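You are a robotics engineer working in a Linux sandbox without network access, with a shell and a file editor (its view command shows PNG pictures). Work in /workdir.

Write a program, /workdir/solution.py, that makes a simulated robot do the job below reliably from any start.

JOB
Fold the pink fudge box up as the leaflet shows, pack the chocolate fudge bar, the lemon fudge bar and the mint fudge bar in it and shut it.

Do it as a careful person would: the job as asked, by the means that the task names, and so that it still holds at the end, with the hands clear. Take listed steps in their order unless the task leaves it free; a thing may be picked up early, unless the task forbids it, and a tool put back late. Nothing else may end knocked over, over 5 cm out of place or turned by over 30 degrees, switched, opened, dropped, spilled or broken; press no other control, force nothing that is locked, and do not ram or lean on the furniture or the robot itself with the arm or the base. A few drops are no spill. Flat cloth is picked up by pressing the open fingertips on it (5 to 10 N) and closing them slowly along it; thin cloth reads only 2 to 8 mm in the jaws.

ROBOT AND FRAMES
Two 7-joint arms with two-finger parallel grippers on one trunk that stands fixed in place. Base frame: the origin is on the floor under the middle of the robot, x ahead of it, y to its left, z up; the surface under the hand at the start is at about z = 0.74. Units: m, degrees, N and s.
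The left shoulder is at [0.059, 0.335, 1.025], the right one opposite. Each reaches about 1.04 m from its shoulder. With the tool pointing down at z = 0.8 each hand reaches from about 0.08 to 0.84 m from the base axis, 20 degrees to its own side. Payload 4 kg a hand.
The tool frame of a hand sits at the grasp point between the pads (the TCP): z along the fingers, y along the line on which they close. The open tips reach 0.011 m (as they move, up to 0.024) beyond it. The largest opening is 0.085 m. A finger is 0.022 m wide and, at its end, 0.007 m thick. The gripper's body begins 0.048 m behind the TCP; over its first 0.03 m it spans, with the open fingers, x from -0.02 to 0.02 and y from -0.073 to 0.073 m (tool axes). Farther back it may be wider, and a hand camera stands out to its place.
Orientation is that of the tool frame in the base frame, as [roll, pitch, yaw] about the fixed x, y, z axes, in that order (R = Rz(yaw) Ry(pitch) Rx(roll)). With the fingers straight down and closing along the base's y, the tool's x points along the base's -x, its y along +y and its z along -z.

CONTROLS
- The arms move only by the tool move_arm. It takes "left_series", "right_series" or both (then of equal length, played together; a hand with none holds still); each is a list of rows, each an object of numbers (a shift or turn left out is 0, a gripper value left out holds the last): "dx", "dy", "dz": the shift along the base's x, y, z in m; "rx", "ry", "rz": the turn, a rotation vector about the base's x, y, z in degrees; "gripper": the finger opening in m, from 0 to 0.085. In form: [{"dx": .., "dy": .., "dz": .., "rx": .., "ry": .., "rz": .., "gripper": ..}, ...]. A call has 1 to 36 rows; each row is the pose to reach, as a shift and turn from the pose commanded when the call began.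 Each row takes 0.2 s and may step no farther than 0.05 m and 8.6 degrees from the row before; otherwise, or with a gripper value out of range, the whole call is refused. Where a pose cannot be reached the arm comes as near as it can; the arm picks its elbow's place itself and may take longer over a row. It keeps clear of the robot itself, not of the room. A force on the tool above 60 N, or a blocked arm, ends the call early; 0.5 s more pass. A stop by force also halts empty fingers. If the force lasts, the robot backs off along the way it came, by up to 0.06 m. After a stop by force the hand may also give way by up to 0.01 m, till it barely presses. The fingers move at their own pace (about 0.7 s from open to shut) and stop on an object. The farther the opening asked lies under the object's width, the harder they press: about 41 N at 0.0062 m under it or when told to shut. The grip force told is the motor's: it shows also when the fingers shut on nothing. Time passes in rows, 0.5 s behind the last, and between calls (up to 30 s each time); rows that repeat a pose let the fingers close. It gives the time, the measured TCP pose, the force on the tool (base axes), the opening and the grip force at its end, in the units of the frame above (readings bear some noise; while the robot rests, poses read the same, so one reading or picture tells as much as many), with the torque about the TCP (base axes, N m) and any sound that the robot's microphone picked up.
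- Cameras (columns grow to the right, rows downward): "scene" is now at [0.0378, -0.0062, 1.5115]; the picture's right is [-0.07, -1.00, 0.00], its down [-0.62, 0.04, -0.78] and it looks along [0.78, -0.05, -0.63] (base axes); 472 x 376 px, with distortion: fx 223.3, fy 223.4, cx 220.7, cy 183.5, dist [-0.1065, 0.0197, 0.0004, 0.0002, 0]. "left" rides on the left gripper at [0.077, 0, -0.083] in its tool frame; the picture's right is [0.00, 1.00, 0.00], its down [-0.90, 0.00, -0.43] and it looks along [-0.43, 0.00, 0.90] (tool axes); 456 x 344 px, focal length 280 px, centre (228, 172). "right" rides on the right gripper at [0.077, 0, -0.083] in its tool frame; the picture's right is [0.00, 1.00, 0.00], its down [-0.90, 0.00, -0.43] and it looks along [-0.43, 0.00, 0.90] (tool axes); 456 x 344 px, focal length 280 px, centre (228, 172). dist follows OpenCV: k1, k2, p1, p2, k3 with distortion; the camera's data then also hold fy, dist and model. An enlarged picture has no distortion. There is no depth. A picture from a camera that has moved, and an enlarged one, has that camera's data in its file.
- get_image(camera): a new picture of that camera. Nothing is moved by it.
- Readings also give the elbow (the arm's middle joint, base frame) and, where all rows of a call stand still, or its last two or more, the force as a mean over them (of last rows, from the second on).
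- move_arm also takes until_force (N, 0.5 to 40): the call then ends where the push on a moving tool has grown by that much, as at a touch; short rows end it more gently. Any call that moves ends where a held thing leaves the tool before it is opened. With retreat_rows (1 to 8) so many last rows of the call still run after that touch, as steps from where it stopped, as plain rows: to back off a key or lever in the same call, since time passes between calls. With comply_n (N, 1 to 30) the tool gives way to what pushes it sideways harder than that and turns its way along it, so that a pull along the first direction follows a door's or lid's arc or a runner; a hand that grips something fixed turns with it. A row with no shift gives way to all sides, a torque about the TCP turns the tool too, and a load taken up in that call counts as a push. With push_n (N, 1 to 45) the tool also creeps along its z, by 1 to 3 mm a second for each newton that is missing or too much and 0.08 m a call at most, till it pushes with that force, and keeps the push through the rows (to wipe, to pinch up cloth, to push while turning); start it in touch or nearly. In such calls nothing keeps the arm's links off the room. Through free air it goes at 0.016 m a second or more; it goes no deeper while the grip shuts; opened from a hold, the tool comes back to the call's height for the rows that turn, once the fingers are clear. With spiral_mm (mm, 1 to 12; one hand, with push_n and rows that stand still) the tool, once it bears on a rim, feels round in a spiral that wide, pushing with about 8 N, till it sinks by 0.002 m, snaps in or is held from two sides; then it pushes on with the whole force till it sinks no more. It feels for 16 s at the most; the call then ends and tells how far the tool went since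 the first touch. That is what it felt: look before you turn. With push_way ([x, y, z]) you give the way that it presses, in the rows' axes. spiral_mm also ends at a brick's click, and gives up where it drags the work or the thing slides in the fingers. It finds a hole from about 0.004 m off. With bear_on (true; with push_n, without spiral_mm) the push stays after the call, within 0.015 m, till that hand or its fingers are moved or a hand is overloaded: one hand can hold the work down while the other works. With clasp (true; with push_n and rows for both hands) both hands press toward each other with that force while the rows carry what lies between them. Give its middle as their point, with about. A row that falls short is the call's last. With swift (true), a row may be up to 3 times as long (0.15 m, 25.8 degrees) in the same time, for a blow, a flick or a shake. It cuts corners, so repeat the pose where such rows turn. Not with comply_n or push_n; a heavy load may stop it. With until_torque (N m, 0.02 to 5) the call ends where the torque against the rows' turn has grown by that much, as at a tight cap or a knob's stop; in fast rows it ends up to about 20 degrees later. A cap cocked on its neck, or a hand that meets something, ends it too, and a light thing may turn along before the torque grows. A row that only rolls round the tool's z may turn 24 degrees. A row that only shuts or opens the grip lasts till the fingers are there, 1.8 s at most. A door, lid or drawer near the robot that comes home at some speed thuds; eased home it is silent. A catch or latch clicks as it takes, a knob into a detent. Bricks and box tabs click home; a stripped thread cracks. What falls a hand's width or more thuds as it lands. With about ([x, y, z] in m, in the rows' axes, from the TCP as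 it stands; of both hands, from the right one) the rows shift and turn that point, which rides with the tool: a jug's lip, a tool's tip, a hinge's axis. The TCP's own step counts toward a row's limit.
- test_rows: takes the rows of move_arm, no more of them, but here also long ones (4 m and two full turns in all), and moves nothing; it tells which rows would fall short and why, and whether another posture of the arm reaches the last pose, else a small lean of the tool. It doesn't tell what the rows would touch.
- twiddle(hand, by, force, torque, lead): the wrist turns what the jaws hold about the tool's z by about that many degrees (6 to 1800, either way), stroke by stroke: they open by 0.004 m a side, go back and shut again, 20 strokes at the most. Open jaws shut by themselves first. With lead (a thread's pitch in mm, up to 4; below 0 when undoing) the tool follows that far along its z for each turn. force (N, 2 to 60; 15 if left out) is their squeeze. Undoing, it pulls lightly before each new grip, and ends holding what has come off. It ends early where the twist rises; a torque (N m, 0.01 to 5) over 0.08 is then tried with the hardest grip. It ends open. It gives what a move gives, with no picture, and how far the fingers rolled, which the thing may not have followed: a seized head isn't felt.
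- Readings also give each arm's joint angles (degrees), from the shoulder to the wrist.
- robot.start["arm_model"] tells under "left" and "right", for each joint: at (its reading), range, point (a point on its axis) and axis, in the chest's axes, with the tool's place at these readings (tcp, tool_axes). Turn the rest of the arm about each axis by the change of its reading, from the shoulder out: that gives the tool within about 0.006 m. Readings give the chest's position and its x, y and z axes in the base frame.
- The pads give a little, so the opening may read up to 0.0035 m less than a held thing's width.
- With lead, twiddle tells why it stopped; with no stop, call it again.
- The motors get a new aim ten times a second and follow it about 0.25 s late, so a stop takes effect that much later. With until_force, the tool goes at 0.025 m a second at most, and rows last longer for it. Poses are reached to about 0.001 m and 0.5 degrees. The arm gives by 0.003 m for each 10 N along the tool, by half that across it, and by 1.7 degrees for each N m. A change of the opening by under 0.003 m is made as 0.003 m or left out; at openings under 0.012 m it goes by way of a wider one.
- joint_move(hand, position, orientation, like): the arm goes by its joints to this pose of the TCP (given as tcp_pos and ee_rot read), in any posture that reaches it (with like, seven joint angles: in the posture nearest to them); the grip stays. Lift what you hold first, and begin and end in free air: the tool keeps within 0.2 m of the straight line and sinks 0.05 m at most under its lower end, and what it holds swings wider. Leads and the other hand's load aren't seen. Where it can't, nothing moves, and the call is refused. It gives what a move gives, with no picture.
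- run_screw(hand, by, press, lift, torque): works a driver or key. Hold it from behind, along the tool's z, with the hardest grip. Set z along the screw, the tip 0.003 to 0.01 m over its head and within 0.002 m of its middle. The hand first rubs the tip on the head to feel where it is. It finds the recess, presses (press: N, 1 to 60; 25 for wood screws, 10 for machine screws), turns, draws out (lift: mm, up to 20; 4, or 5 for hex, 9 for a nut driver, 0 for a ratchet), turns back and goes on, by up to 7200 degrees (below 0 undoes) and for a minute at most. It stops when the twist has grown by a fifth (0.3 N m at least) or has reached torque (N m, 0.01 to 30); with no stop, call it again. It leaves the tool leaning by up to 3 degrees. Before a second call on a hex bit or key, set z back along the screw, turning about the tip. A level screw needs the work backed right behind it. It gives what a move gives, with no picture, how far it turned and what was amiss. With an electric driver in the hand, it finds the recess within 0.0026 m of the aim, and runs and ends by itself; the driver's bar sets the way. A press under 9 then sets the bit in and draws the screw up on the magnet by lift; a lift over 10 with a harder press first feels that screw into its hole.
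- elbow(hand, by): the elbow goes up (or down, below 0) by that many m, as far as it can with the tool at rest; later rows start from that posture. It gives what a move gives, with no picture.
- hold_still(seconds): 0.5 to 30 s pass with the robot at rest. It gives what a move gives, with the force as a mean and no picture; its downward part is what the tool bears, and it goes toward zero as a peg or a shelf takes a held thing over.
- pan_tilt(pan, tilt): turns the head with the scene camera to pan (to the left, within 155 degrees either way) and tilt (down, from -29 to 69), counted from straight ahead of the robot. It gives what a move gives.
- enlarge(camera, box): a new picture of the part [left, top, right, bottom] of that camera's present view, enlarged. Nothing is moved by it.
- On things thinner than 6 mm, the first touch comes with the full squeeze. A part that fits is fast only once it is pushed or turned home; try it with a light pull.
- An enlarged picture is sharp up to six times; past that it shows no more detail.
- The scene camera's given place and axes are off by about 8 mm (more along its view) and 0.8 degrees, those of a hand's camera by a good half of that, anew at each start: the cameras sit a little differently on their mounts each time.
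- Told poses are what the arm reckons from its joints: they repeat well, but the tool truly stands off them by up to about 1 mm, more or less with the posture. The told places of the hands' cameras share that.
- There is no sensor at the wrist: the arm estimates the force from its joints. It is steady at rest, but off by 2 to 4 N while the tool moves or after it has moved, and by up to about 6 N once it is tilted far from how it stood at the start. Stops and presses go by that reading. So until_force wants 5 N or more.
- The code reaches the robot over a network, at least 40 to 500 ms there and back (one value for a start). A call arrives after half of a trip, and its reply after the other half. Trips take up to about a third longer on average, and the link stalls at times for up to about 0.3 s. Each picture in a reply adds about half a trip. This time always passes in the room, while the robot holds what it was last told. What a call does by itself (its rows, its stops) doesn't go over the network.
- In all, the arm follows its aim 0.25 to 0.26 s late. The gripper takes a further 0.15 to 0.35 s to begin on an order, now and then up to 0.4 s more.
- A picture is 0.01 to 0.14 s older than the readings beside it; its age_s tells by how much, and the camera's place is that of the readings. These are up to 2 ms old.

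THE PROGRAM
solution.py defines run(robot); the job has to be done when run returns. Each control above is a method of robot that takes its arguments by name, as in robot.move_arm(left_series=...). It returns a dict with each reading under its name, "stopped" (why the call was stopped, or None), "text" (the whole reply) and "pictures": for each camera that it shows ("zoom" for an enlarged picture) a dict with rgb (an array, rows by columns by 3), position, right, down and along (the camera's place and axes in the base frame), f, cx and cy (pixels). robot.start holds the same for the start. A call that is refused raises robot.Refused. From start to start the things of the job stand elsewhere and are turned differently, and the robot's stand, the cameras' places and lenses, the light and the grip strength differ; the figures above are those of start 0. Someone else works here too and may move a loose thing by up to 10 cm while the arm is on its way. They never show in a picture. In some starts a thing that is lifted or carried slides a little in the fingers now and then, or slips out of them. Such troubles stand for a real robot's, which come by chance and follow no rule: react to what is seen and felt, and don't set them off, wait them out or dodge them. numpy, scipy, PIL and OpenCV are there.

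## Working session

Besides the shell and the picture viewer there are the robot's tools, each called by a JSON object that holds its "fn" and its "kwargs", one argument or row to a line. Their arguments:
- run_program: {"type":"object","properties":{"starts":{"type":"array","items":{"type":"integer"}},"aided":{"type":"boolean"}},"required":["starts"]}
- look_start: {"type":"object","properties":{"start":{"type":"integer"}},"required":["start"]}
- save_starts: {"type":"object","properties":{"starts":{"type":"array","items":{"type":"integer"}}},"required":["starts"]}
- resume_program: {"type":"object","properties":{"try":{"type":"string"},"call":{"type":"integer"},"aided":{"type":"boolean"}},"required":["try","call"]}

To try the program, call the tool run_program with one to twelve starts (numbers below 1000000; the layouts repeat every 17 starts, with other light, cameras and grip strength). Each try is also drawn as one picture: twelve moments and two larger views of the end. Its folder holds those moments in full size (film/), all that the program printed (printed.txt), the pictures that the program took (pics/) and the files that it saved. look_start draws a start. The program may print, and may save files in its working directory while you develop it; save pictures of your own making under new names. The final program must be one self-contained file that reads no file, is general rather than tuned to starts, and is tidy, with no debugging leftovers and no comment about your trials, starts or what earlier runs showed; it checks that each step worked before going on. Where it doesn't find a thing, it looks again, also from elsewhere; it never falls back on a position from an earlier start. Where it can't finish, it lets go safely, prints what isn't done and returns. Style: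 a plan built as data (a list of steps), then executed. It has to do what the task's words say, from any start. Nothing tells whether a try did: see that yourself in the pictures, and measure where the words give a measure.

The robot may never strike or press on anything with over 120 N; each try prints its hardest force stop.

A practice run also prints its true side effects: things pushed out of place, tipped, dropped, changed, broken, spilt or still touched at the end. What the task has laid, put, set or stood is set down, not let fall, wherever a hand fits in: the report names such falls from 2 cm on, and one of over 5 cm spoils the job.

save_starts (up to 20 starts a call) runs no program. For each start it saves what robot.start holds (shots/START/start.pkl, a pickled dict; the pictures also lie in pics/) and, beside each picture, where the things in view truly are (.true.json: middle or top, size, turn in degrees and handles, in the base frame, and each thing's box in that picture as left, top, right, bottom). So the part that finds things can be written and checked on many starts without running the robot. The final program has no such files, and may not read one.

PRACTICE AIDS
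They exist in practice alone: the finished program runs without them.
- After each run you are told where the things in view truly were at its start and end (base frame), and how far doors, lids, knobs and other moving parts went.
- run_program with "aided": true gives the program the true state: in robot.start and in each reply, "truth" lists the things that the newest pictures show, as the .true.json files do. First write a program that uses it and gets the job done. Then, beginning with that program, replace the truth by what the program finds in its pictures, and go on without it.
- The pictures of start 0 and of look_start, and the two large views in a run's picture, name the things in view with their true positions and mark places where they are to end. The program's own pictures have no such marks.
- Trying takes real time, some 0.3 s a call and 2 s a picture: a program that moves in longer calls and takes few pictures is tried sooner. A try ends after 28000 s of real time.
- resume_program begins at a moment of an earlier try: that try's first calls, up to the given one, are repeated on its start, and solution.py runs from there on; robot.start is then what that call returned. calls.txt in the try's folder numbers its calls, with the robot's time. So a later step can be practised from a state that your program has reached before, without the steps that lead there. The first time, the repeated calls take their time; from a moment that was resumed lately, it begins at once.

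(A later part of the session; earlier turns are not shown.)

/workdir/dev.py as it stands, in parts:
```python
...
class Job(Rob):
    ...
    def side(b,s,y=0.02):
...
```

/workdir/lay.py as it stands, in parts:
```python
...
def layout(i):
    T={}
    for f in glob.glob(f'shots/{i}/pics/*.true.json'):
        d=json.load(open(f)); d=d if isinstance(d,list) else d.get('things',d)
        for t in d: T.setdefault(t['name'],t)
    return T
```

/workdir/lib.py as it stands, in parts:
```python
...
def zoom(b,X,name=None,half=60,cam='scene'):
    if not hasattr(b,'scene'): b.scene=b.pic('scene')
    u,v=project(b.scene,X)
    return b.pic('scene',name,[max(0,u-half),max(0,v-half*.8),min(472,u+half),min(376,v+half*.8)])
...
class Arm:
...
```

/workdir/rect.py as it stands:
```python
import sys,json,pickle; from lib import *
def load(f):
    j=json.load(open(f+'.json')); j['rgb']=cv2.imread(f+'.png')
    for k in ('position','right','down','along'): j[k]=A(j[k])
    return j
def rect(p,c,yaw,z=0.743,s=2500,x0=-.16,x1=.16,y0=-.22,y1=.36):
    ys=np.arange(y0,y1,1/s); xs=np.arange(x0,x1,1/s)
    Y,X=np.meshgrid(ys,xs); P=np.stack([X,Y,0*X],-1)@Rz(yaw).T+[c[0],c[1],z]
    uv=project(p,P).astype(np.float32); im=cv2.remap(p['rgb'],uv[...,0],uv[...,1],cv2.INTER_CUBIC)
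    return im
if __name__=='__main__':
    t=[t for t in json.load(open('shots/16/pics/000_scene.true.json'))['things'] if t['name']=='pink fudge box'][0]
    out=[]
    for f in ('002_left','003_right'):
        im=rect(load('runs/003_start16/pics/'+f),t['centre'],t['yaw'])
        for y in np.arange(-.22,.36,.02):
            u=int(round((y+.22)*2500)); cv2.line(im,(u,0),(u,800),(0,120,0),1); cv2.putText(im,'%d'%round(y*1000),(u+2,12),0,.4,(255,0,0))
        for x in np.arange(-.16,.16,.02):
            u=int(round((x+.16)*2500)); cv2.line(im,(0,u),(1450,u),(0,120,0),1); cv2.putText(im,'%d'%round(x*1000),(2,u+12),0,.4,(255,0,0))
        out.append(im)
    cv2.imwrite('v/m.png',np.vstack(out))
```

View /workdir/v/m.png

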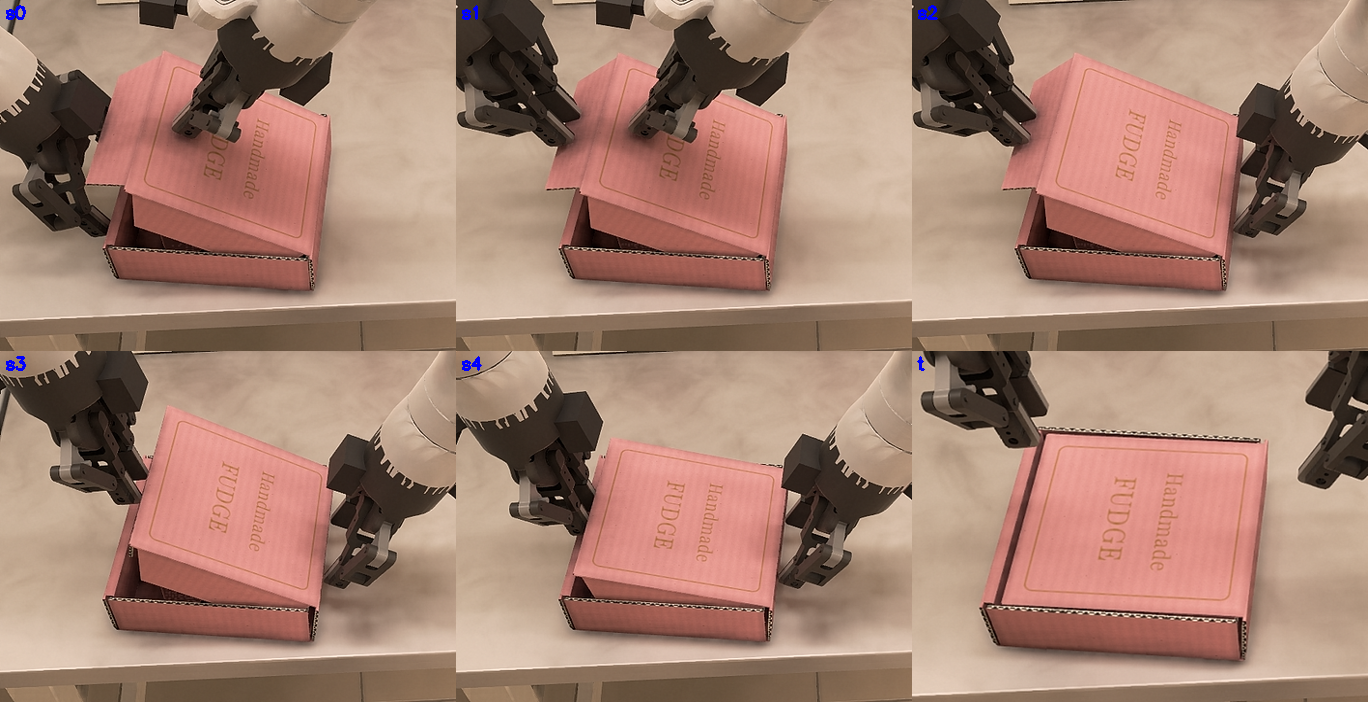

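View /workdir/v/plan.png

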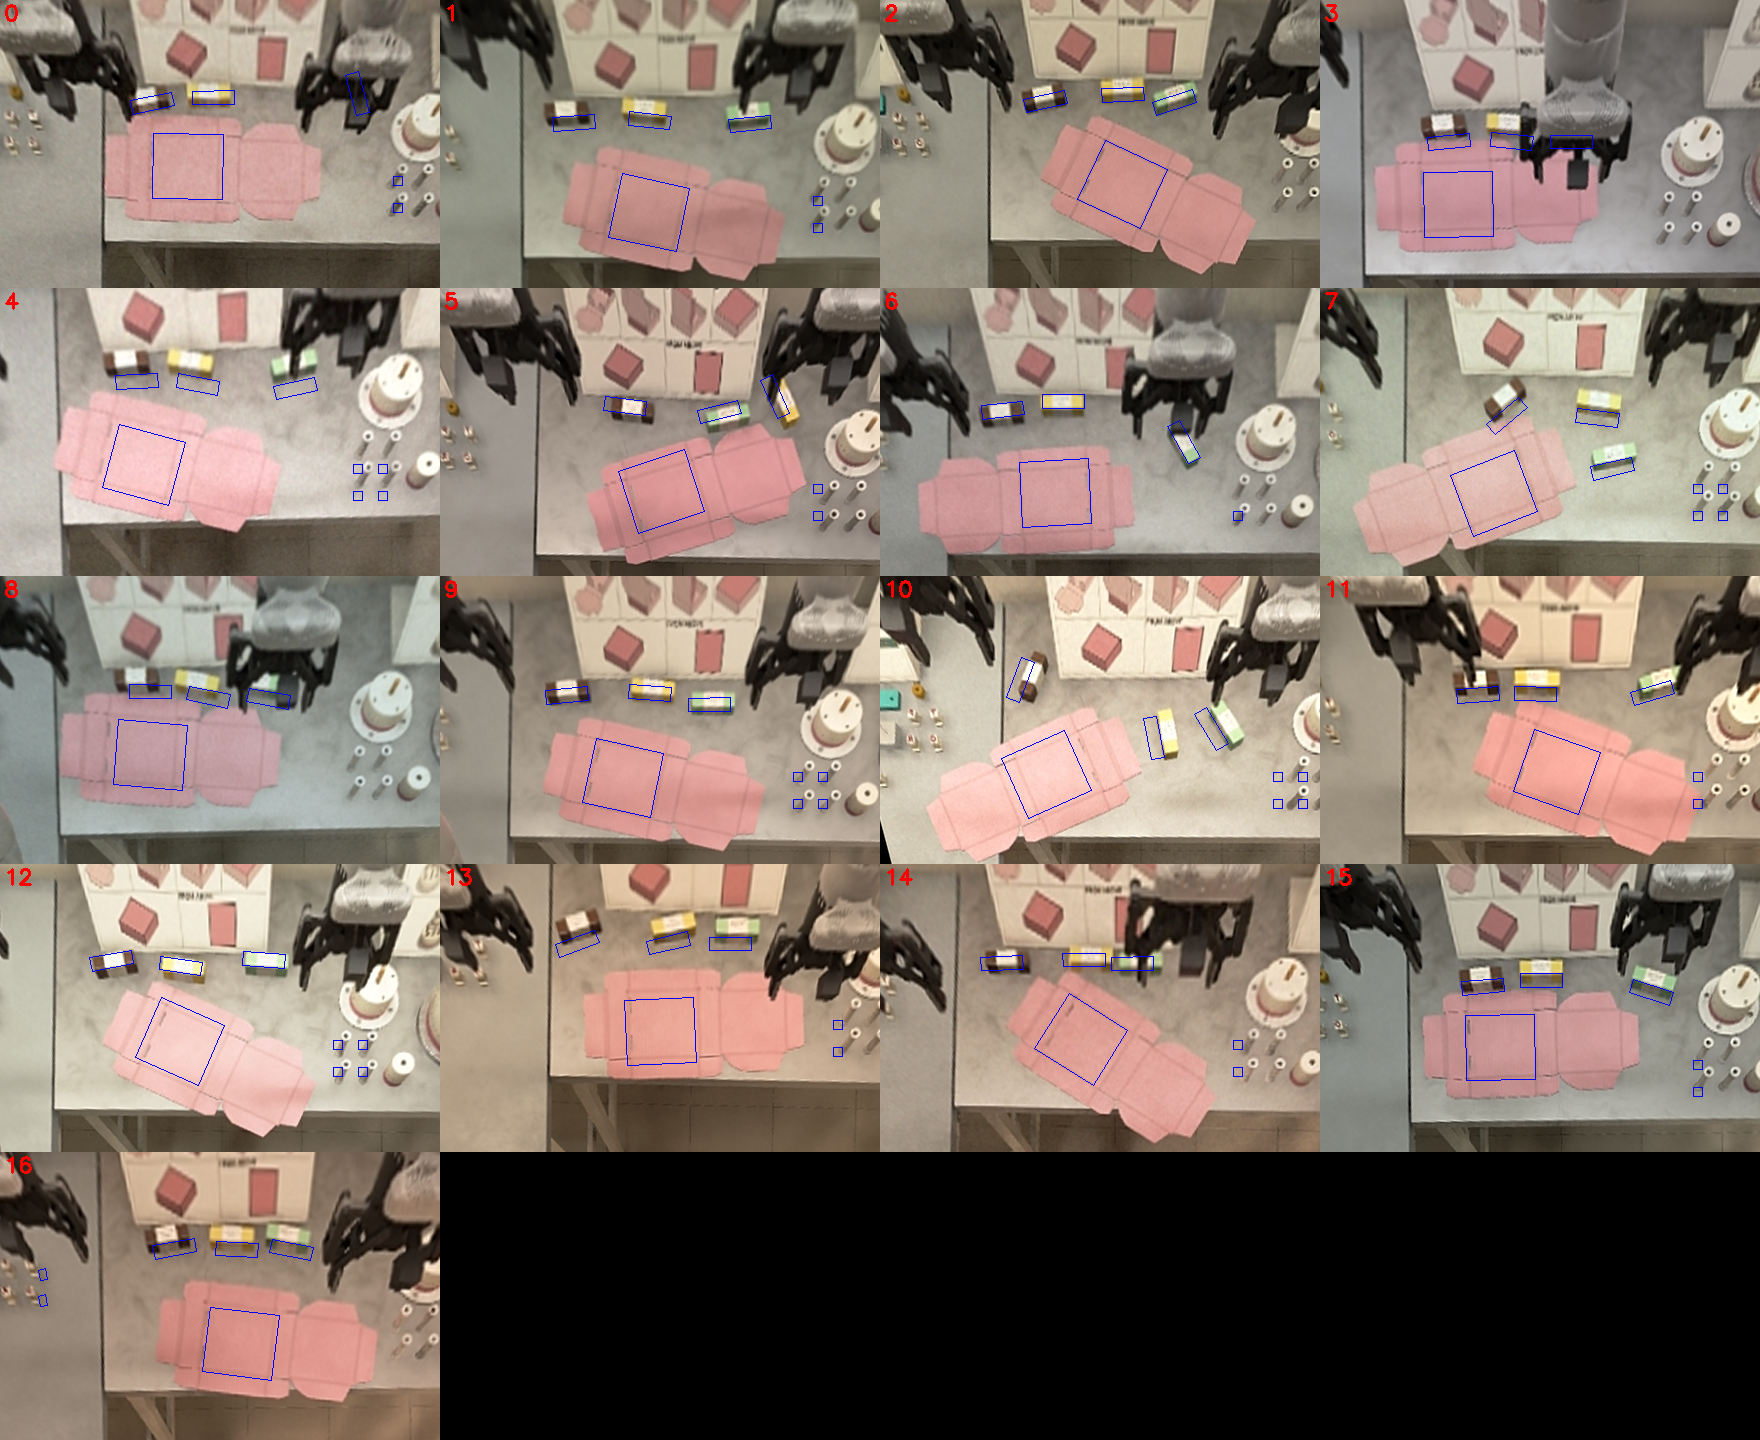

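```bash
cd /workdir
cat lay.py; cat plan.py; python3 - <<'E'
import sys; sys.path.insert(0,'/workdir')
from lib import *
from lay import layout
import pickle
for i in range(17):
    T=layout(i); s=pickle.load(open(f'shots/{i}/start.pkl','rb'))
    b=T['pink fudge box']
    print(i,b['centre'],b['yaw'],'|',[(T[n+' fudge bar']['centre'][:2],T[n+' fudge bar']['yaw']) for n in('chocolate','lemon','mint') if n+' fudge bar' in T],s['head pan, tilt'],s['left_joint angles'][6],s['right_joint angles'][6])
print(s.keys()); print({k:v for k,v in s['pictures']['scene'].items() if k!='rgb'})
for h in('left','right'):
    a=Arm(s,h); print(h,a.pt,a.ax[6]@a.R0[:,2],np.linalg.norm(a.pt[5]-a.tcp))
E
```

```text
import pickle,json,glob,numpy as np
def layout(i):
    T={}
    for f in glob.glob(f'shots/{i}/pics/*.true.json'):
        d=json.load(open(f)); d=d if isinstance(d,list) else d.get('things',d)
        for t in d: T.setdefault(t['name'],t)
    return T
from rect import *
out=[]
for s in range(17):
    p=load(f'shots/{s}/pics/000_scene')
    xs=np.arange(1.05,.33,-1/400); ys=np.arange(.6,-.5,-1/400)
    Y,X=np.meshgrid(ys,xs); uv=project(p,np.stack([X,Y,0*X+.741],-1)).astype(np.float32)
    im=cv2.remap(p['rgb'],uv[...,0],uv[...,1],cv2.INTER_CUBIC)
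    T={}
    for c in ('scene','left','right'):
        for t in json.load(open(f'shots/{s}/pics/000_{c}.true.json'))['things']:
            if 'size' in t and 'centre' in t: T[t['name']+str(t['centre'])]=t
    for t in T.values():
        q=A([[1,1,0],[1,-1,0],[-1,-1,0],[-1,1,0]])*A(t['size'])/2@Rz(t.get('yaw',0)).T+t['centre']
        cv2.polylines(im,[np.c_[(.6-q[:,1])*400,(1.05-q[:,0])*400].astype(np.int32)],True,(255,0,0),1)
    cv2.putText(im,str(s),(4,20),0,.7,(0,0,255),2); out.append(im)
out+=[0*im]*3
cv2.imwrite('v/plan.png',np.vstack([np.hstack(out[i:i+4]) for i in range(0,20,4)]))
0 [0.633, 0.13, 0.741] 179.0 | [([0.792, 0.218], -78.0), ([0.806, 0.066], -89.0), ([0.816, -0.294], 15.0)] [-3.8, 38.7] 152.4 140.9
1 [0.518, 0.077, 0.741] 168.0 | [([0.742, 0.264], -86.0), ([0.748, 0.076], -96.0), ([0.74, -0.176], 96.0)] [-1.0, 53.5] 139.6 143.9
2 [0.589, -0.007, 0.741] 155.0 | [([0.796, 0.187], -78.0), ([0.813, -0.008], -88.0), ([0.794, -0.137], -72.0)] [-2.5, 51.2] 145.0 142.7
3 [0.539, 0.253, 0.741] -179.0 | [([0.695, 0.277], -85.0), ([0.696, 0.121], -95.0), ([0.695, -0.029], -90.0)] [17.0, 51.5] -155.5 134.4
4 [0.607, 0.24, 0.741] 165.0 | [([0.816, 0.257], -87.0), ([0.809, 0.105], -101.0), ([0.799, -0.139], 103.0)] [7.7, 48.7] -150.0 141.0
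5 [0.541, 0.046, 0.741] -162.0 | [([0.755, 0.137], -97.0), ([0.778, -0.237], -156.0), ([0.74, -0.098], -76.0)] [6.8, 46.7] 146.6 143.5
6 [0.537, 0.161, 0.741] 3.0 | [([0.744, 0.293], -84.0), ([0.767, 0.141], -90.0), ([0.665, -0.16], -151.0)] [-3.1, 48.3] 146.2 137.1
7 [0.537, 0.165, 0.741] 21.0 | [([0.73, 0.133], 130.0), ([0.725, -0.094], 83.0), ([0.598, -0.132], 103.0)] [2.2, 56.0] 146.1 142.1
8 [0.602, 0.224, 0.741] 175.0 | [([0.761, 0.224], -91.0), ([0.747, 0.078], -102.0), ([0.743, -0.072], -100.0)] [8.7, 49.6] -152.7 160.7
9 [0.545, 0.142, 0.741] 168.0 | [([0.751, 0.282], -85.0), ([0.757, 0.074], -94.0), ([0.728, -0.073], -89.0)] [9.8, 51.4] -154.0 140.8
10 [0.554, 0.184, 0.741] 24.0 | [([0.79, 0.249], -21.0), ([0.645, -0.085], -169.0), ([0.667, -0.229], -148.0)] [-6.0, 59.8] 158.9 140.9
11 [0.56, 0.008, 0.741] 161.0 | [([0.752, 0.204], -86.0), ([0.755, 0.061], -91.0), ([0.757, -0.232], -73.0)] [1.3, 53.4] 145.2 138.7
12 [0.606, 0.15, 0.741] 156.0 | [([0.808, 0.321], -80.0), ([0.795, 0.148], -98.0), ([0.81, -0.059], -94.0)] [-3.0, 57.2] -147.0 141.6
13 [0.631, 0.049, 0.741] -177.0 | [([0.851, 0.257], -70.0), ([0.852, 0.029], 103.0), ([0.85, -0.125], -90.0)] [3.8, 37.3] 157.8 141.4
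14 [0.611, 0.097, 0.741] 148.0 | [([0.802, 0.295], -88.0), ([0.81, 0.09], -90.0), ([0.801, -0.032], -89.0)] [-1.4, 49.3] 145.4 140.8
15 [0.592, 0.148, 0.741] -179.0 | [([0.743, 0.193], -85.0), ([0.759, 0.045], -90.0), ([0.729, -0.229], -108.0)] [-4.5, 60.2] 148.3 141.6
16 [0.571, -0.003, 0.741] 173.0 | [([0.808, 0.163], -80.0), ([0.806, 0.007], -93.0), ([0.805, -0.129], -101.0)] [-2.4, 51.6] 138.9 146.0
dict_keys(['stopped', 'text', 'time_s', 'left_tcp_pos', 'left_ee_rot', 'left_force', 'left_ft_torque', 'left_grip_width', 'left_grip_force', 'left_joint angles', 'left_elbow', 'right_tcp_pos', 'right_ee_rot', 'right_force', 'right_ft_torque', 'right_grip_width', 'right_grip_force', 'right_joint angles', 'right_elbow', 'chest position', 'chest axes', 'head pan, tilt', 'pictures', 'arm_model'])
{'position': array([ 0.026 , -0.0035,  1.4917]), 'right': array([-0.0416, -0.9991,  0.    ]), 'down': array([-0.7826,  0.0326, -0.6216]), 'along': array([ 0.6211, -0.0258, -0.7833]), 'f': 221.3, 'cx': 220.7, 'cy': 183.5, 'fy': 221.4, 'dist': array([-0.1065,  0.0197,  0.0004,  0.0002,  0.    ]), 'model': 'radial', 'age_s': 0.105}
left [[0.0599 0.3301 0.8964]
 [0.0569 0.3346 1.0248]
 [0.1858 0.4276 1.1628]
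 [0.3156 0.5117 1.3055]
 [0.47   0.3718 1.2963]
 [0.5496 0.3023 1.2892]
 [0.5497 0.3022 1.1217]] 0.9999999999996767 0.30950021001611744
right [[ 0.0601 -0.3299  0.8964]
 [ 0.0587 -0.3351  1.0248]
 [ 0.1134 -0.3566  1.2269]
 [ 0.1664 -0.3666  1.4303]
 [ 0.3332 -0.2465  1.3951]
 [ 0.4196 -0.188   1.3766]
 [ 0.4197 -0.1876  1.2091]] -0.999999999999955 0.3095006462029828
```

```bash
mkdir -p /workdir/src; cd /workdir; python3 -c "
import cv2,glob
for f in glob.glob('runs/044_start16/pics/*zoom.png')[:2]+glob.glob('runs/04[01]_start16/pics/*zoom.png')[:3]: print(cv2.imread(f).shape)"
cat > src/a_base.py <<'E'
"""Fold the pink fudge box as its leaflet shows, pack the three fudge bars in it and shut it.

Box frame: the origin lies on the table under the middle of the box's floor, x points to the side
wall that is nearer to the robot, y from the front wall to the lid, z up. The "front" hand is the
one on the front wall's side of the box, the "back" hand the one on the lid's side.
Lengths are in m, angles in degrees, forces in N.
"""
import re
from collections import namedtuple

import cv2
import numpy as np
from scipy.optimize import least_squares
from scipy.spatial.transform import Rotation

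X, Y, Z = np.eye(3)


class Trouble(Exception):
    """A step could not be carried out as planned."""


def sin(angle):
    return np.sin(np.radians(angle))


def cos(angle):
    return np.cos(np.radians(angle))


def vec(*parts):
    return np.array(parts, float)


def unit(v):
    return np.asarray(v, float) / np.linalg.norm(v)


def turn(axis, angle):
    return Rotation.from_rotvec(np.radians(angle) * np.asarray(axis, float)).as_matrix()


def wrap(angle, period=360):
    return (angle + period / 2) % period - period / 2


def span(first, last, step):
    """Evenly spaced values from first to last, at most step apart."""
    return np.linspace(first, last, int(np.ceil(abs(last - first) / step)) + 1)
E
cat > src/b_hands.py <<'E'


# ------------------------------------------------------------------ moving the hands

Pose = namedtuple("Pose", "at axes grip")
SIDE = {"left": 1, "right": -1}
DOWN = np.diag([1.0, -1.0, -1.0])   # fingers down, hand camera ahead
HALF_FINGER = 0.011
WRIST = 0.31                        # from the TCP back to the wrist's bend


def fingertips(grip):
    """How far the fingertips reach beyond the TCP at this opening."""
    return 0.011 + 0.922 * (np.sqrt(0.05715 ** 2 - (grip / 2 - 0.0049) ** 2) - 0.04304)


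def tool_axes(along, camera):
    z = unit(along)
    x = unit(camera - z * (z @ camera))
    return np.c_[x, np.cross(z, x), z]


def lean_and_roll(axes):
    """An orientation as a lean from straight down (rotation vector) and a roll from DOWN."""
    pivot = np.cross(-Z, axes[:, 2])
    lean = pivot / max(np.linalg.norm(pivot), 1e-9) * np.degrees(np.arccos(np.clip(-axes[2, 2], -1, 1)))
    upright = turn(lean, -1) @ axes
    return lean, np.degrees(np.arctan2(upright[1, 0], upright[0, 0]))


def shifted(pose, by):
    return pose._replace(at=pose.at + by)


class Hands:
    """Moves the two hands along lists of poses and keeps the latest readings."""

    def __init__(self, robot):
        self.robot, self.reading = robot, robot.start
        self.heard = ""
        self.aim = {h: self.pose(h) for h in SIDE}
        self.bearing = set()
        self.shoulder = {h: self.joints(h)[1] for h in SIDE}

    def call(self, control, **args):
        reply = getattr(self.robot, control)(**args)
        if "left_tcp_pos" in reply:
            self.reading = reply
        self.heard += " ".join(re.findall(r"heard:.*", reply["text"]))
        return reply

    def wait(self, seconds):
        self.call("hold_still", seconds=seconds)

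    def pose(self, hand):
        axes = Rotation.from_euler("xyz", self.reading[hand + "_ee_rot"], degrees=True).as_matrix()
        return Pose(vec(*self.reading[hand + "_tcp_pos"]), axes, self.reading[hand + "_grip_width"])

    def tip(self, hand):
        pose = self.pose(hand)
        return pose.at + pose.axes[:, 2] * fingertips(pose.grip)

    def force(self, hand):
        return vec(*self.reading[hand + "_force"])

    def joints(self, hand):
        """A point on each of the arm's joint axes, as the arm now stands."""
        model = self.robot.start["arm_model"][hand]
        axes, origin = np.array(self.reading["chest axes"]).T, vec(*self.reading["chest position"])
        points = []
        for point, axis, then, now in zip(model["point"], model["axis"], model["at"],
                                          self.reading[hand + "_joint angles"]):
            points.append(origin + axes @ point)
            axes = axes @ turn(unit(axis), now - then)
            origin = points[-1] - axes @ point
        return points

    def stretch(self, hand, pose):
        """The distance from shoulder to wrist that a pose takes."""
        return np.linalg.norm(pose.at - WRIST * pose.axes[:, 2] - self.shoulder[hand])

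    def settle(self, hand):
        """Count further moves from where the hand truly is."""
        self.aim[hand] = self.pose(hand)._replace(grip=self.aim[hand].grip)

    def move(self, hand, path, step=0.04, **options):
        """Go through the poses in rows of at most step; tells whether a touch ended the move."""
        rows, last = [], self.aim[hand]
        for pose in path:
            spin = Rotation.from_matrix(pose.axes @ last.axes.T).as_rotvec(degrees=True)
            count = int(np.ceil(max(np.linalg.norm(pose.at - last.at) / step, np.linalg.norm(spin) / 8, 1) - 1e-6))
            rows += [Pose(last.at + (pose.at - last.at) * k / count, turn(spin, k / count) @ last.axes, pose.grip)
                     for k in range(1, count + 1)]
            last = pose
        while rows:
            batch = rows[:36]
            reply = self.call("move_arm", **{hand + "_series": [self.row(hand, p) for p in batch]}, **options)
            self.aim[hand] = batch[-1]
            stopped = reply["stopped"] or ""
            if stopped or "push_n" in options:
                self.settle(hand)
            if "held thing" in stopped:
                done = int(re.search(r"row (\d+)", stopped).group(1))
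                rows = self.rejoin(hand, rows[min(done, len(rows) - 1):])
            elif stopped and "until_force" in options:
                return True
            elif stopped:
                raise Trouble(f"the {hand} arm stopped: {stopped}")
            elif re.search("out of reach|short by", reply["text"]) and self.lag(hand) > 0.01:
                self.settle(hand)
                raise Trouble(f"the {hand} arm fell short")
            else:
                rows = rows[36:]
        return False

    def rejoin(self, hand, rows):
        """The rows, led in by a row halfway from where the hand stopped."""
        now, first = self.aim[hand], rows[0]
        spin = Rotation.from_matrix(first.axes @ now.axes.T).as_rotvec(degrees=True)
        return [Pose(now.at + (first.at - now.at) * k, turn(spin, k) @ now.axes, first.grip) for k in (1 / 3, 2 / 3)] + rows

    def lag(self, hand):
        return np.linalg.norm(self.pose(hand).at - self.aim[hand].at)

    def row(self, hand, pose):
        aim = self.aim[hand]
        spin = Rotation.from_matrix(pose.axes @ aim.axes.T).as_rotvec(degrees=True)
        values = [*(pose.at - aim.at), *spin, np.clip(pose.grip, 0, 0.085)]
        return dict(zip(("dx", "dy", "dz", "rx", "ry", "rz", "gripper"), map(float, values)))

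    def travel(self, hand, pose):
        """Go straight to a pose in free air, rolling the way that keeps the last joint in its range."""
        start = self.aim[hand]
        (lean0, roll0), (lean1, roll1) = lean_and_roll(start.axes), lean_and_roll(pose.axes)
        if abs(roll0) > 150:
            joint = self.reading[hand + "_joint angles"][6]
            roll0 = wrap(roll0 - 180) - 180 * SIDE[hand] * np.sign(joint)
        count = int(np.ceil(max(np.linalg.norm(pose.at - start.at) / 0.04,
                                (np.linalg.norm(lean1 - lean0) + abs(roll1 - roll0)) / 8, 1)))
        path = [Pose(start.at + (pose.at - start.at) * k,
                     turn(lean0 + (lean1 - lean0) * k, 1) @ turn(Z, roll0 + (roll1 - roll0) * k) @ DOWN, pose.grip)
                for k in np.arange(1, count + 1) / count]
        self.move(hand, path + [pose] * 2)
        self.settle(hand)

    def rise(self, hand, height):
        """Go straight up till the TCP is at least this high."""
        aim = self.aim[hand]
        if hand in self.bearing:
            self.bearing.remove(hand)
            self.move(hand, [shifted(aim, 0.03 * Z)], step=0.006)
            self.move(hand, [shifted(aim, 0.07 * Z)] * 3)
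            self.settle(hand)
        if self.aim[hand].at[2] < height - 0.002:
            self.move(hand, [shifted(self.aim[hand], (height - self.aim[hand].at[2]) * Z)])

    def bear(self, hand, force):
        """Press straight down and keep pressing while the other hand works."""
        self.bearing.add(hand)
        self.move(hand, [self.aim[hand]] * 8, push_n=force, push_way=[0, 0, -1], bear_on=True)

    def park(self, hand, aside=0.52):
        """Take the hand out to its own side, clear of the work and of the view."""
        home = Pose(vec(0.40, SIDE[hand] * aside, 1.02), DOWN, self.aim[hand].grip)
        if np.linalg.norm(self.aim[hand].at - home.at) > 0.01:
            self.rise(hand, 0.90)
            self.travel(hand, home)
E
cat > solution.py <<'E'
import pickle
exec(open('/workdir/src/a_base.py').read()+open('/workdir/src/b_hands.py').read())
def run(robot):
    H=Hands(robot); log=[]
    def pic(cam,box=None):
        r=H.call('get_image',camera=cam) if box is None else H.call('enlarge',camera=cam,box=box)
        p=next(iter(r['pictures'].values())); log.append(dict(cam=cam,pic=p,truth=r.get('truth'),reading={k:v for k,v in H.reading.items() if k not in('pictures','truth')})); return r
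    for h in SIDE: H.park(h); print(H.reading[h+'_joint angles'])
    H.call('pan_tilt',pan=0,tilt=55)
    r=pic('scene'); b=[t for t in r['truth'] if t['name']=='pink fudge box'][0]
    pic('scene',[90,90,340,270])
    c=vec(*b['centre']); B=turn(Z,b['yaw'])
    for h in SIDE:
        for roll,dy in((-75,-0.06),(0,0),(75,0.06)):
            at=c+B@vec(0,0.05,0.24)+vec(0,dy,0); at[0]=min(at[0],0.55)
            H.travel(h,Pose(at,turn(Z,roll)@DOWN,0)); pic(h); print(h,roll,H.reading[h+'_joint angles'])
        H.park(h)
    h='left' if c[1]>0 else 'right'
    P=lambda d,z,a=0: Pose(vec(c[0]+d,c[1],z+fingertips(0.06)),turn(Z,a)@DOWN,0.06)
    H.travel(h,P(0,0.80)); H.move(h,[P(0,0.755)]*2); print(H.move(h,[P(0,0.73)],until_force=6),H.tip(h),H.force(h))
    z=H.tip(h)[2]
    H.move(h,[P(0,z-0.009)]*2,step=0.004); print(H.tip(h),H.force(h))
    H.move(h,[P(-0.03,z-0.009,10)]*3,step=0.004); print(H.tip(h),H.force(h))
    H.move(h,[P(-0.03,z+0.01,10)],step=0.004); H.park(h)
    r=pic('scene',[90,90,340,270]); b2=[t for t in r['truth'] if t['name']=='pink fudge box'][0]; print(b,b2)
    pickle.dump((robot.start['arm_model'],log),open('log.pkl','wb'))
E
```

```text
(376, 472, 3)
(376, 472, 3)
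(376, 472, 3)
(376, 472, 3)
(376, 472, 3)
```

{"fn": "run_program", "kwargs": {
  "starts": [4,7],
  "aided": true
}}

```text
start 4: the program crashed; ended at 35 s after 15 calls; force stops 0; side effects: none; picture: runs/045_start4/film.png
truly, at the start (base frame, m): pink fudge box middle [0.607, 0.24, 0.741], turned 165.0 degrees; chocolate fudge bar middle [0.816, 0.257, 0.753], turned -87.0 degrees; pink fudge box inside top [0.606, 0.239, 0.743], turned 165.0 degrees; lemon fudge bar middle [0.809, 0.105, 0.753], turned -101.0 degrees; mint fudge bar middle [0.799, -0.139, 0.753], turned 103.0 degrees; pink fudge box lid flap middle [0.524, -0.071, 0.741], turned to 0.0 degrees (shut 90.0, open 0.0); cake pillar middle [0.53, -0.295, 0.767], turned -90.0 degrees; cake pillar middle [0.598, -0.295, 0.767], turned -90.0 degrees; pink fudge box right front ear middle [0.532, 0.376, 0.741], turned to -0.0 degrees (shut 90.0, open 0.0); pink fudge box lid middle [0.551, 0.028, 0.741], turned to 0.0 degrees (shut 90.0, open 0.0); pink fudge box left lid wing middle [0.643, 0.0, 0.741], turned to 0.0 degrees (shut 90.0, open 0.0); cake pillar middle [0.53, -0.357, 0.767], turned -90.0 degrees; pink fudge box right side middle [0.503, 0.268, 0.741], turned to -0.0 degrees (shut 90.0, open 0.0); pink fudge box right lid wing middle [0.456, 0.05, 0.741], turned to 0.0 degrees (shut 90.0, open 0.0); cake pillar middle [0.598, -0.357, 0.767], turned -90.0 degrees; pink fudge box front wall middle [0.636, 0.349, 0.741], turned to -0.0 degrees (shut 90.0, open 0.0)
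truly, at the end (base frame, m): pink fudge box middle [0.607, 0.24, 0.741], turned 165.0 degrees; chocolate fudge bar middle [0.816, 0.257, 0.753], turned -87.0 degrees; pink fudge box inside top [0.606, 0.239, 0.743], turned 165.0 degrees; lemon fudge bar middle [0.809, 0.105, 0.753], turned -101.0 degrees; mint fudge bar middle [0.799, -0.139, 0.753], turned 103.0 degrees; pink fudge box back wall middle [0.578, 0.132, 0.741], turned to -0.0 degrees (shut 90.0, open 0.0); pink fudge box right back ear middle [0.475, 0.16, 0.741], turned to 0.0 degrees (shut 90.0, open 0.0); pink fudge box right side middle [0.503, 0.268, 0.741], turned to -0.0 degrees (shut 90.0, open 0.0); pink fudge box lid middle [0.551, 0.028, 0.741], turned to 0.0 degrees (shut 90.0, open 0.0); pink fudge box right lid wing middle [0.456, 0.05, 0.741], turned to 0.0 degrees (shut 90.0, open 0.0); pink fudge box left back ear middle [0.682, 0.105, 0.741], turned to 0.0 degrees (shut 90.0, open 0.0); pink fudge box left side middle [0.71, 0.213, 0.741], turned to -0.0 degrees (shut 90.0, open 0.0); pink fudge box left lid wing middle [0.643, 0.0, 0.741], turned to 0.0 degrees (shut 90.0, open 0.0); pink fudge box front wall middle [0.636, 0.349, 0.741], turned to -0.0 degrees (shut 90.0, open 0.0); pink fudge box right front ear middle [0.532, 0.376, 0.741], turned to -0.0 degrees (shut 90.0, open 0.0); pink fudge box lid flap middle [0.524, -0.071, 0.741], turned to 0.0 degrees (shut 90.0, open 0.0)
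truly, parts that move: pink fudge box lid flap turns from 90 (shut) to 0 (open) degrees: 0 at the start, 0 to 0 on the way, 0 at the end; pink fudge box right front ear turns from 90 (shut) to 0 (open) degrees: -0 at the start, -0 to -0 on the way, -0 at the end; pink fudge box lid turns from 90 (shut) to 0 (open) degrees: 0 at the start, 0 to 0 on the way, 0 at the end; pink fudge box left lid wing turns from 90 (shut) to 0 (open) degrees: 0 at the start, 0 to 0 on the way, 0 at the end; pink fudge box right side turns from 90 (shut) to 0 (open) degrees: -0 at the start, -0 to -0 on the way, -0 at the end; pink fudge box right lid wing turns from 90 (shut) to 0 (open) degrees: 0 at the start, 0 to 0 on the way, 0 at the end; pink fudge box front wall turns from 90 (shut) to 0 (open) degrees: -0 at the start, -0 to -0 on the way, -0 at the end; pink fudge box back wall turns from 90 (shut) to 0 (open) degrees: -0 at the start, -0 to -0 on the way, -0 at the end
[-6.4, 13.5, 29.0, 97.4, -6.9, 71.0, 37.2]
[-27.1, 12.8, 2.9, 96.9, -0.8, 70.4, 30.4]
left -75 [23.9, 32.5, 3.3, 74.0, -1.8, 73.3, 54.4]
left 0 [28.7, 30.5, 21.8, 79.0, -11.5, 72.4, -6.1]
left 75 [33.6, 31.9, 41.1, 82.2, -21.4, 74.0, -65.8]
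right -75 [43.8, 59.9, 3.5, 20.1, -3.0, 100.2, -117.6]
Traceback (most recent call last):
  File "solution.py", line 16, in run
    H.travel(h,Pose(at,turn(Z,roll)@DOWN,0)); pic(h); print(h,roll,H.reading[h+'_joint angles'])
    ~~~~~~~~^^^^^^^^^^^^^^^^^^^^^^^^^^^^^^^^
  File "<string>", line 192, in travel
  File "<string>", line 160, in move
<run_path>.Trouble: the right arm fell short

start 7: the program crashed; ended at 32 s after 15 calls; force stops 0; side effects: none; picture: runs/045_start7/film.png
truly, at the start (base frame, m): pink fudge box middle [0.537, 0.165, 0.741], turned 21.0 degrees; chocolate fudge bar middle [0.73, 0.133, 0.753], turned 130.0 degrees; pink fudge box inside top [0.536, 0.166, 0.743], turned 21.0 degrees; lemon fudge bar middle [0.725, -0.094, 0.753], turned 83.0 degrees; mint fudge bar middle [0.598, -0.132, 0.753], turned 103.0 degrees; cake pillar middle [0.48, -0.345, 0.767], turned -90.0 degrees; cake pillar middle [0.548, -0.345, 0.767], turned -90.0 degrees; pink fudge box back wall middle [0.498, 0.27, 0.741], turned to 0.0 degrees (shut 90.0, open 0.0); pink fudge box lid middle [0.46, 0.37, 0.741], turned to 0.0 degrees (shut 90.0, open 0.0); cake pillar middle [0.48, -0.407, 0.767], turned -90.0 degrees; cake pillar middle [0.548, -0.407, 0.767], turned -90.0 degrees; pink fudge box left back ear middle [0.398, 0.232, 0.741], turned to 0.0 degrees (shut 90.0, open 0.0); pink fudge box left lid wing middle [0.368, 0.339, 0.741], turned to 0.0 degrees (shut 90.0, open 0.0); pink fudge box left front ear middle [0.477, 0.022, 0.741], turned to -0.0 degrees (shut 90.0, open 0.0); pink fudge box inner wall middle [0.597, 0.006, 0.741], turned to 0.0 degrees (shut 90.0, open 0.0); pink fudge box right lid wing middle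 [0.549, 0.407, 0.741], turned to 0.0 degrees (shut 90.0, open 0.0)
truly, at the end (base frame, m): pink fudge box middle [0.537, 0.165, 0.741], turned 21.0 degrees; chocolate fudge bar middle [0.73, 0.133, 0.753], turned 130.0 degrees; pink fudge box inside top [0.536, 0.166, 0.743], turned 21.0 degrees; lemon fudge bar middle [0.725, -0.094, 0.753], turned 83.0 degrees; mint fudge bar middle [0.598, -0.132, 0.753], turned 103.0 degrees; pink fudge box back wall middle [0.498, 0.27, 0.741], turned to 0.0 degrees (shut 90.0, open 0.0); pink fudge box left side middle [0.437, 0.127, 0.741], turned to -0.0 degrees (shut 90.0, open 0.0); pink fudge box right side middle [0.637, 0.202, 0.741], turned to -0.0 degrees (shut 90.0, open 0.0); pink fudge box left back ear middle [0.398, 0.232, 0.741], turned to 0.0 degrees (shut 90.0, open 0.0); pink fudge box front wall middle [0.577, 0.06, 0.741], turned to -0.0 degrees (shut 90.0, open 0.0); pink fudge box right back ear middle [0.598, 0.307, 0.741], turned to 0.0 degrees (shut 90.0, open 0.0); pink fudge box lid flap middle [0.424, 0.466, 0.741], turned to -0.0 degrees (shut 90.0, open 0.0); pink fudge box wall top middle [0.587, 0.033, 0.741], turned to 0.0 degrees (shut 90.0, open 0.0); pink fudge box left front ear middle [0.477, 0.022, 0.741], turned to -0.0 degrees (shut 90.0, open 0.0); pink fudge box right front ear middle [0.677, 0.097, 0.741], turned to -0.0 degrees (shut 90.0, open 0.0); pink fudge box inner wall middle [0.597, 0.006, 0.741], turned to 0.0 degrees (shut 90.0, open 0.0)
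truly, parts that move: pink fudge box back wall turns from 90 (shut) to 0 (open) degrees: 0 at the start, 0 to 0 on the way, 0 at the end; pink fudge box lid turns from 90 (shut) to 0 (open) degrees: 0 at the start, 0 to 0 on the way, 0 at the end; pink fudge box left back ear turns from 90 (shut) to 0 (open) degrees: 0 at the start, 0 to 0 on the way, 0 at the end; pink fudge box left lid wing turns from 90 (shut) to 0 (open) degrees: 0 at the start, 0 to 0 on the way, 0 at the end; pink fudge box left front ear turns from 90 (shut) to 0 (open) degrees: -0 at the start, -0 to -0 on the way, -0 at the end; pink fudge box inner wall turns from 90 (shut) to 0 (open) degrees: 0 at the start, 0 to 0 on the way, 0 at the end; pink fudge box right lid wing turns from 90 (shut) to 0 (open) degrees: 0 at the start, 0 to 0 on the way, 0 at the end; pink fudge box lid flap turns from 90 (shut) to 0 (open) degrees: -0 at the start, -0 to -0 on the way, -0 at the end
[-54.8, 15.6, -32.7, 96.0, 8.8, 70.9, 20.4]
[-35.8, 13.0, -7.8, 96.6, 1.6, 70.4, 27.7]
left -75 [-7.2, 36.5, -50.0, 80.7, 28.0, 75.7, 31.0]
left 0 [-5.9, 29.3, -31.8, 84.6, 15.7, 70.8, -28.0]
left 75 [-1.8, 25.0, -13.5, 87.6, 6.4, 68.3, -88.3]
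right -75 [44.6, 57.8, -7.5, 25.2, 6.0, 97.4, -123.0]
Traceback (most recent call last):
  File "solution.py", line 16, in run
    H.travel(h,Pose(at,turn(Z,roll)@DOWN,0)); pic(h); print(h,roll,H.reading[h+'_joint angles'])
    ~~~~~~~~^^^^^^^^^^^^^^^^^^^^^^^^^^^^^^^^
  File "<string>", line 192, in travel
  File "<string>", line 160, in move
<run_path>.Trouble: the right arm fell short
```

```bash
cd /workdir; python3 - <<'E'
s=open('solution.py').read()
s=s.replace("at[0]=min(at[0],0.55)","at[0]=min(at[0],0.53); at[1]=SIDE[h]*max(SIDE[h]*(at[1]-dy),0.02)+dy")
s=s.replace("; print(h,roll,H.reading[h+'_joint angles'])","").replace("; print(H.reading[h+'_joint angles'])","")
s=s.replace("print(b,b2)","print(b['centre'],b['yaw'],b2['centre'],b2['yaw'])")
s=s.replace("pic('scene',[90,90,340,270])","pic('scene',[80,100,310,283])")
s=s.replace("""    h='left' if c[1]>0""","""    p=log[0]['pic']; d=c+B@vec(0,0.07,0)-p['position']; u=p['cx']+p['f']*(d@p['right'])/(d@p['along']); v=p['cy']+p['f']*(d@p['down'])/(d@p['along'])
    pic('scene',[int(u-80),int(v-64),int(u+80),int(v+64)])
    h='left' if c[1]>0""")
open('solution.py','w').write(s)
E
```

```text
(no output)
```

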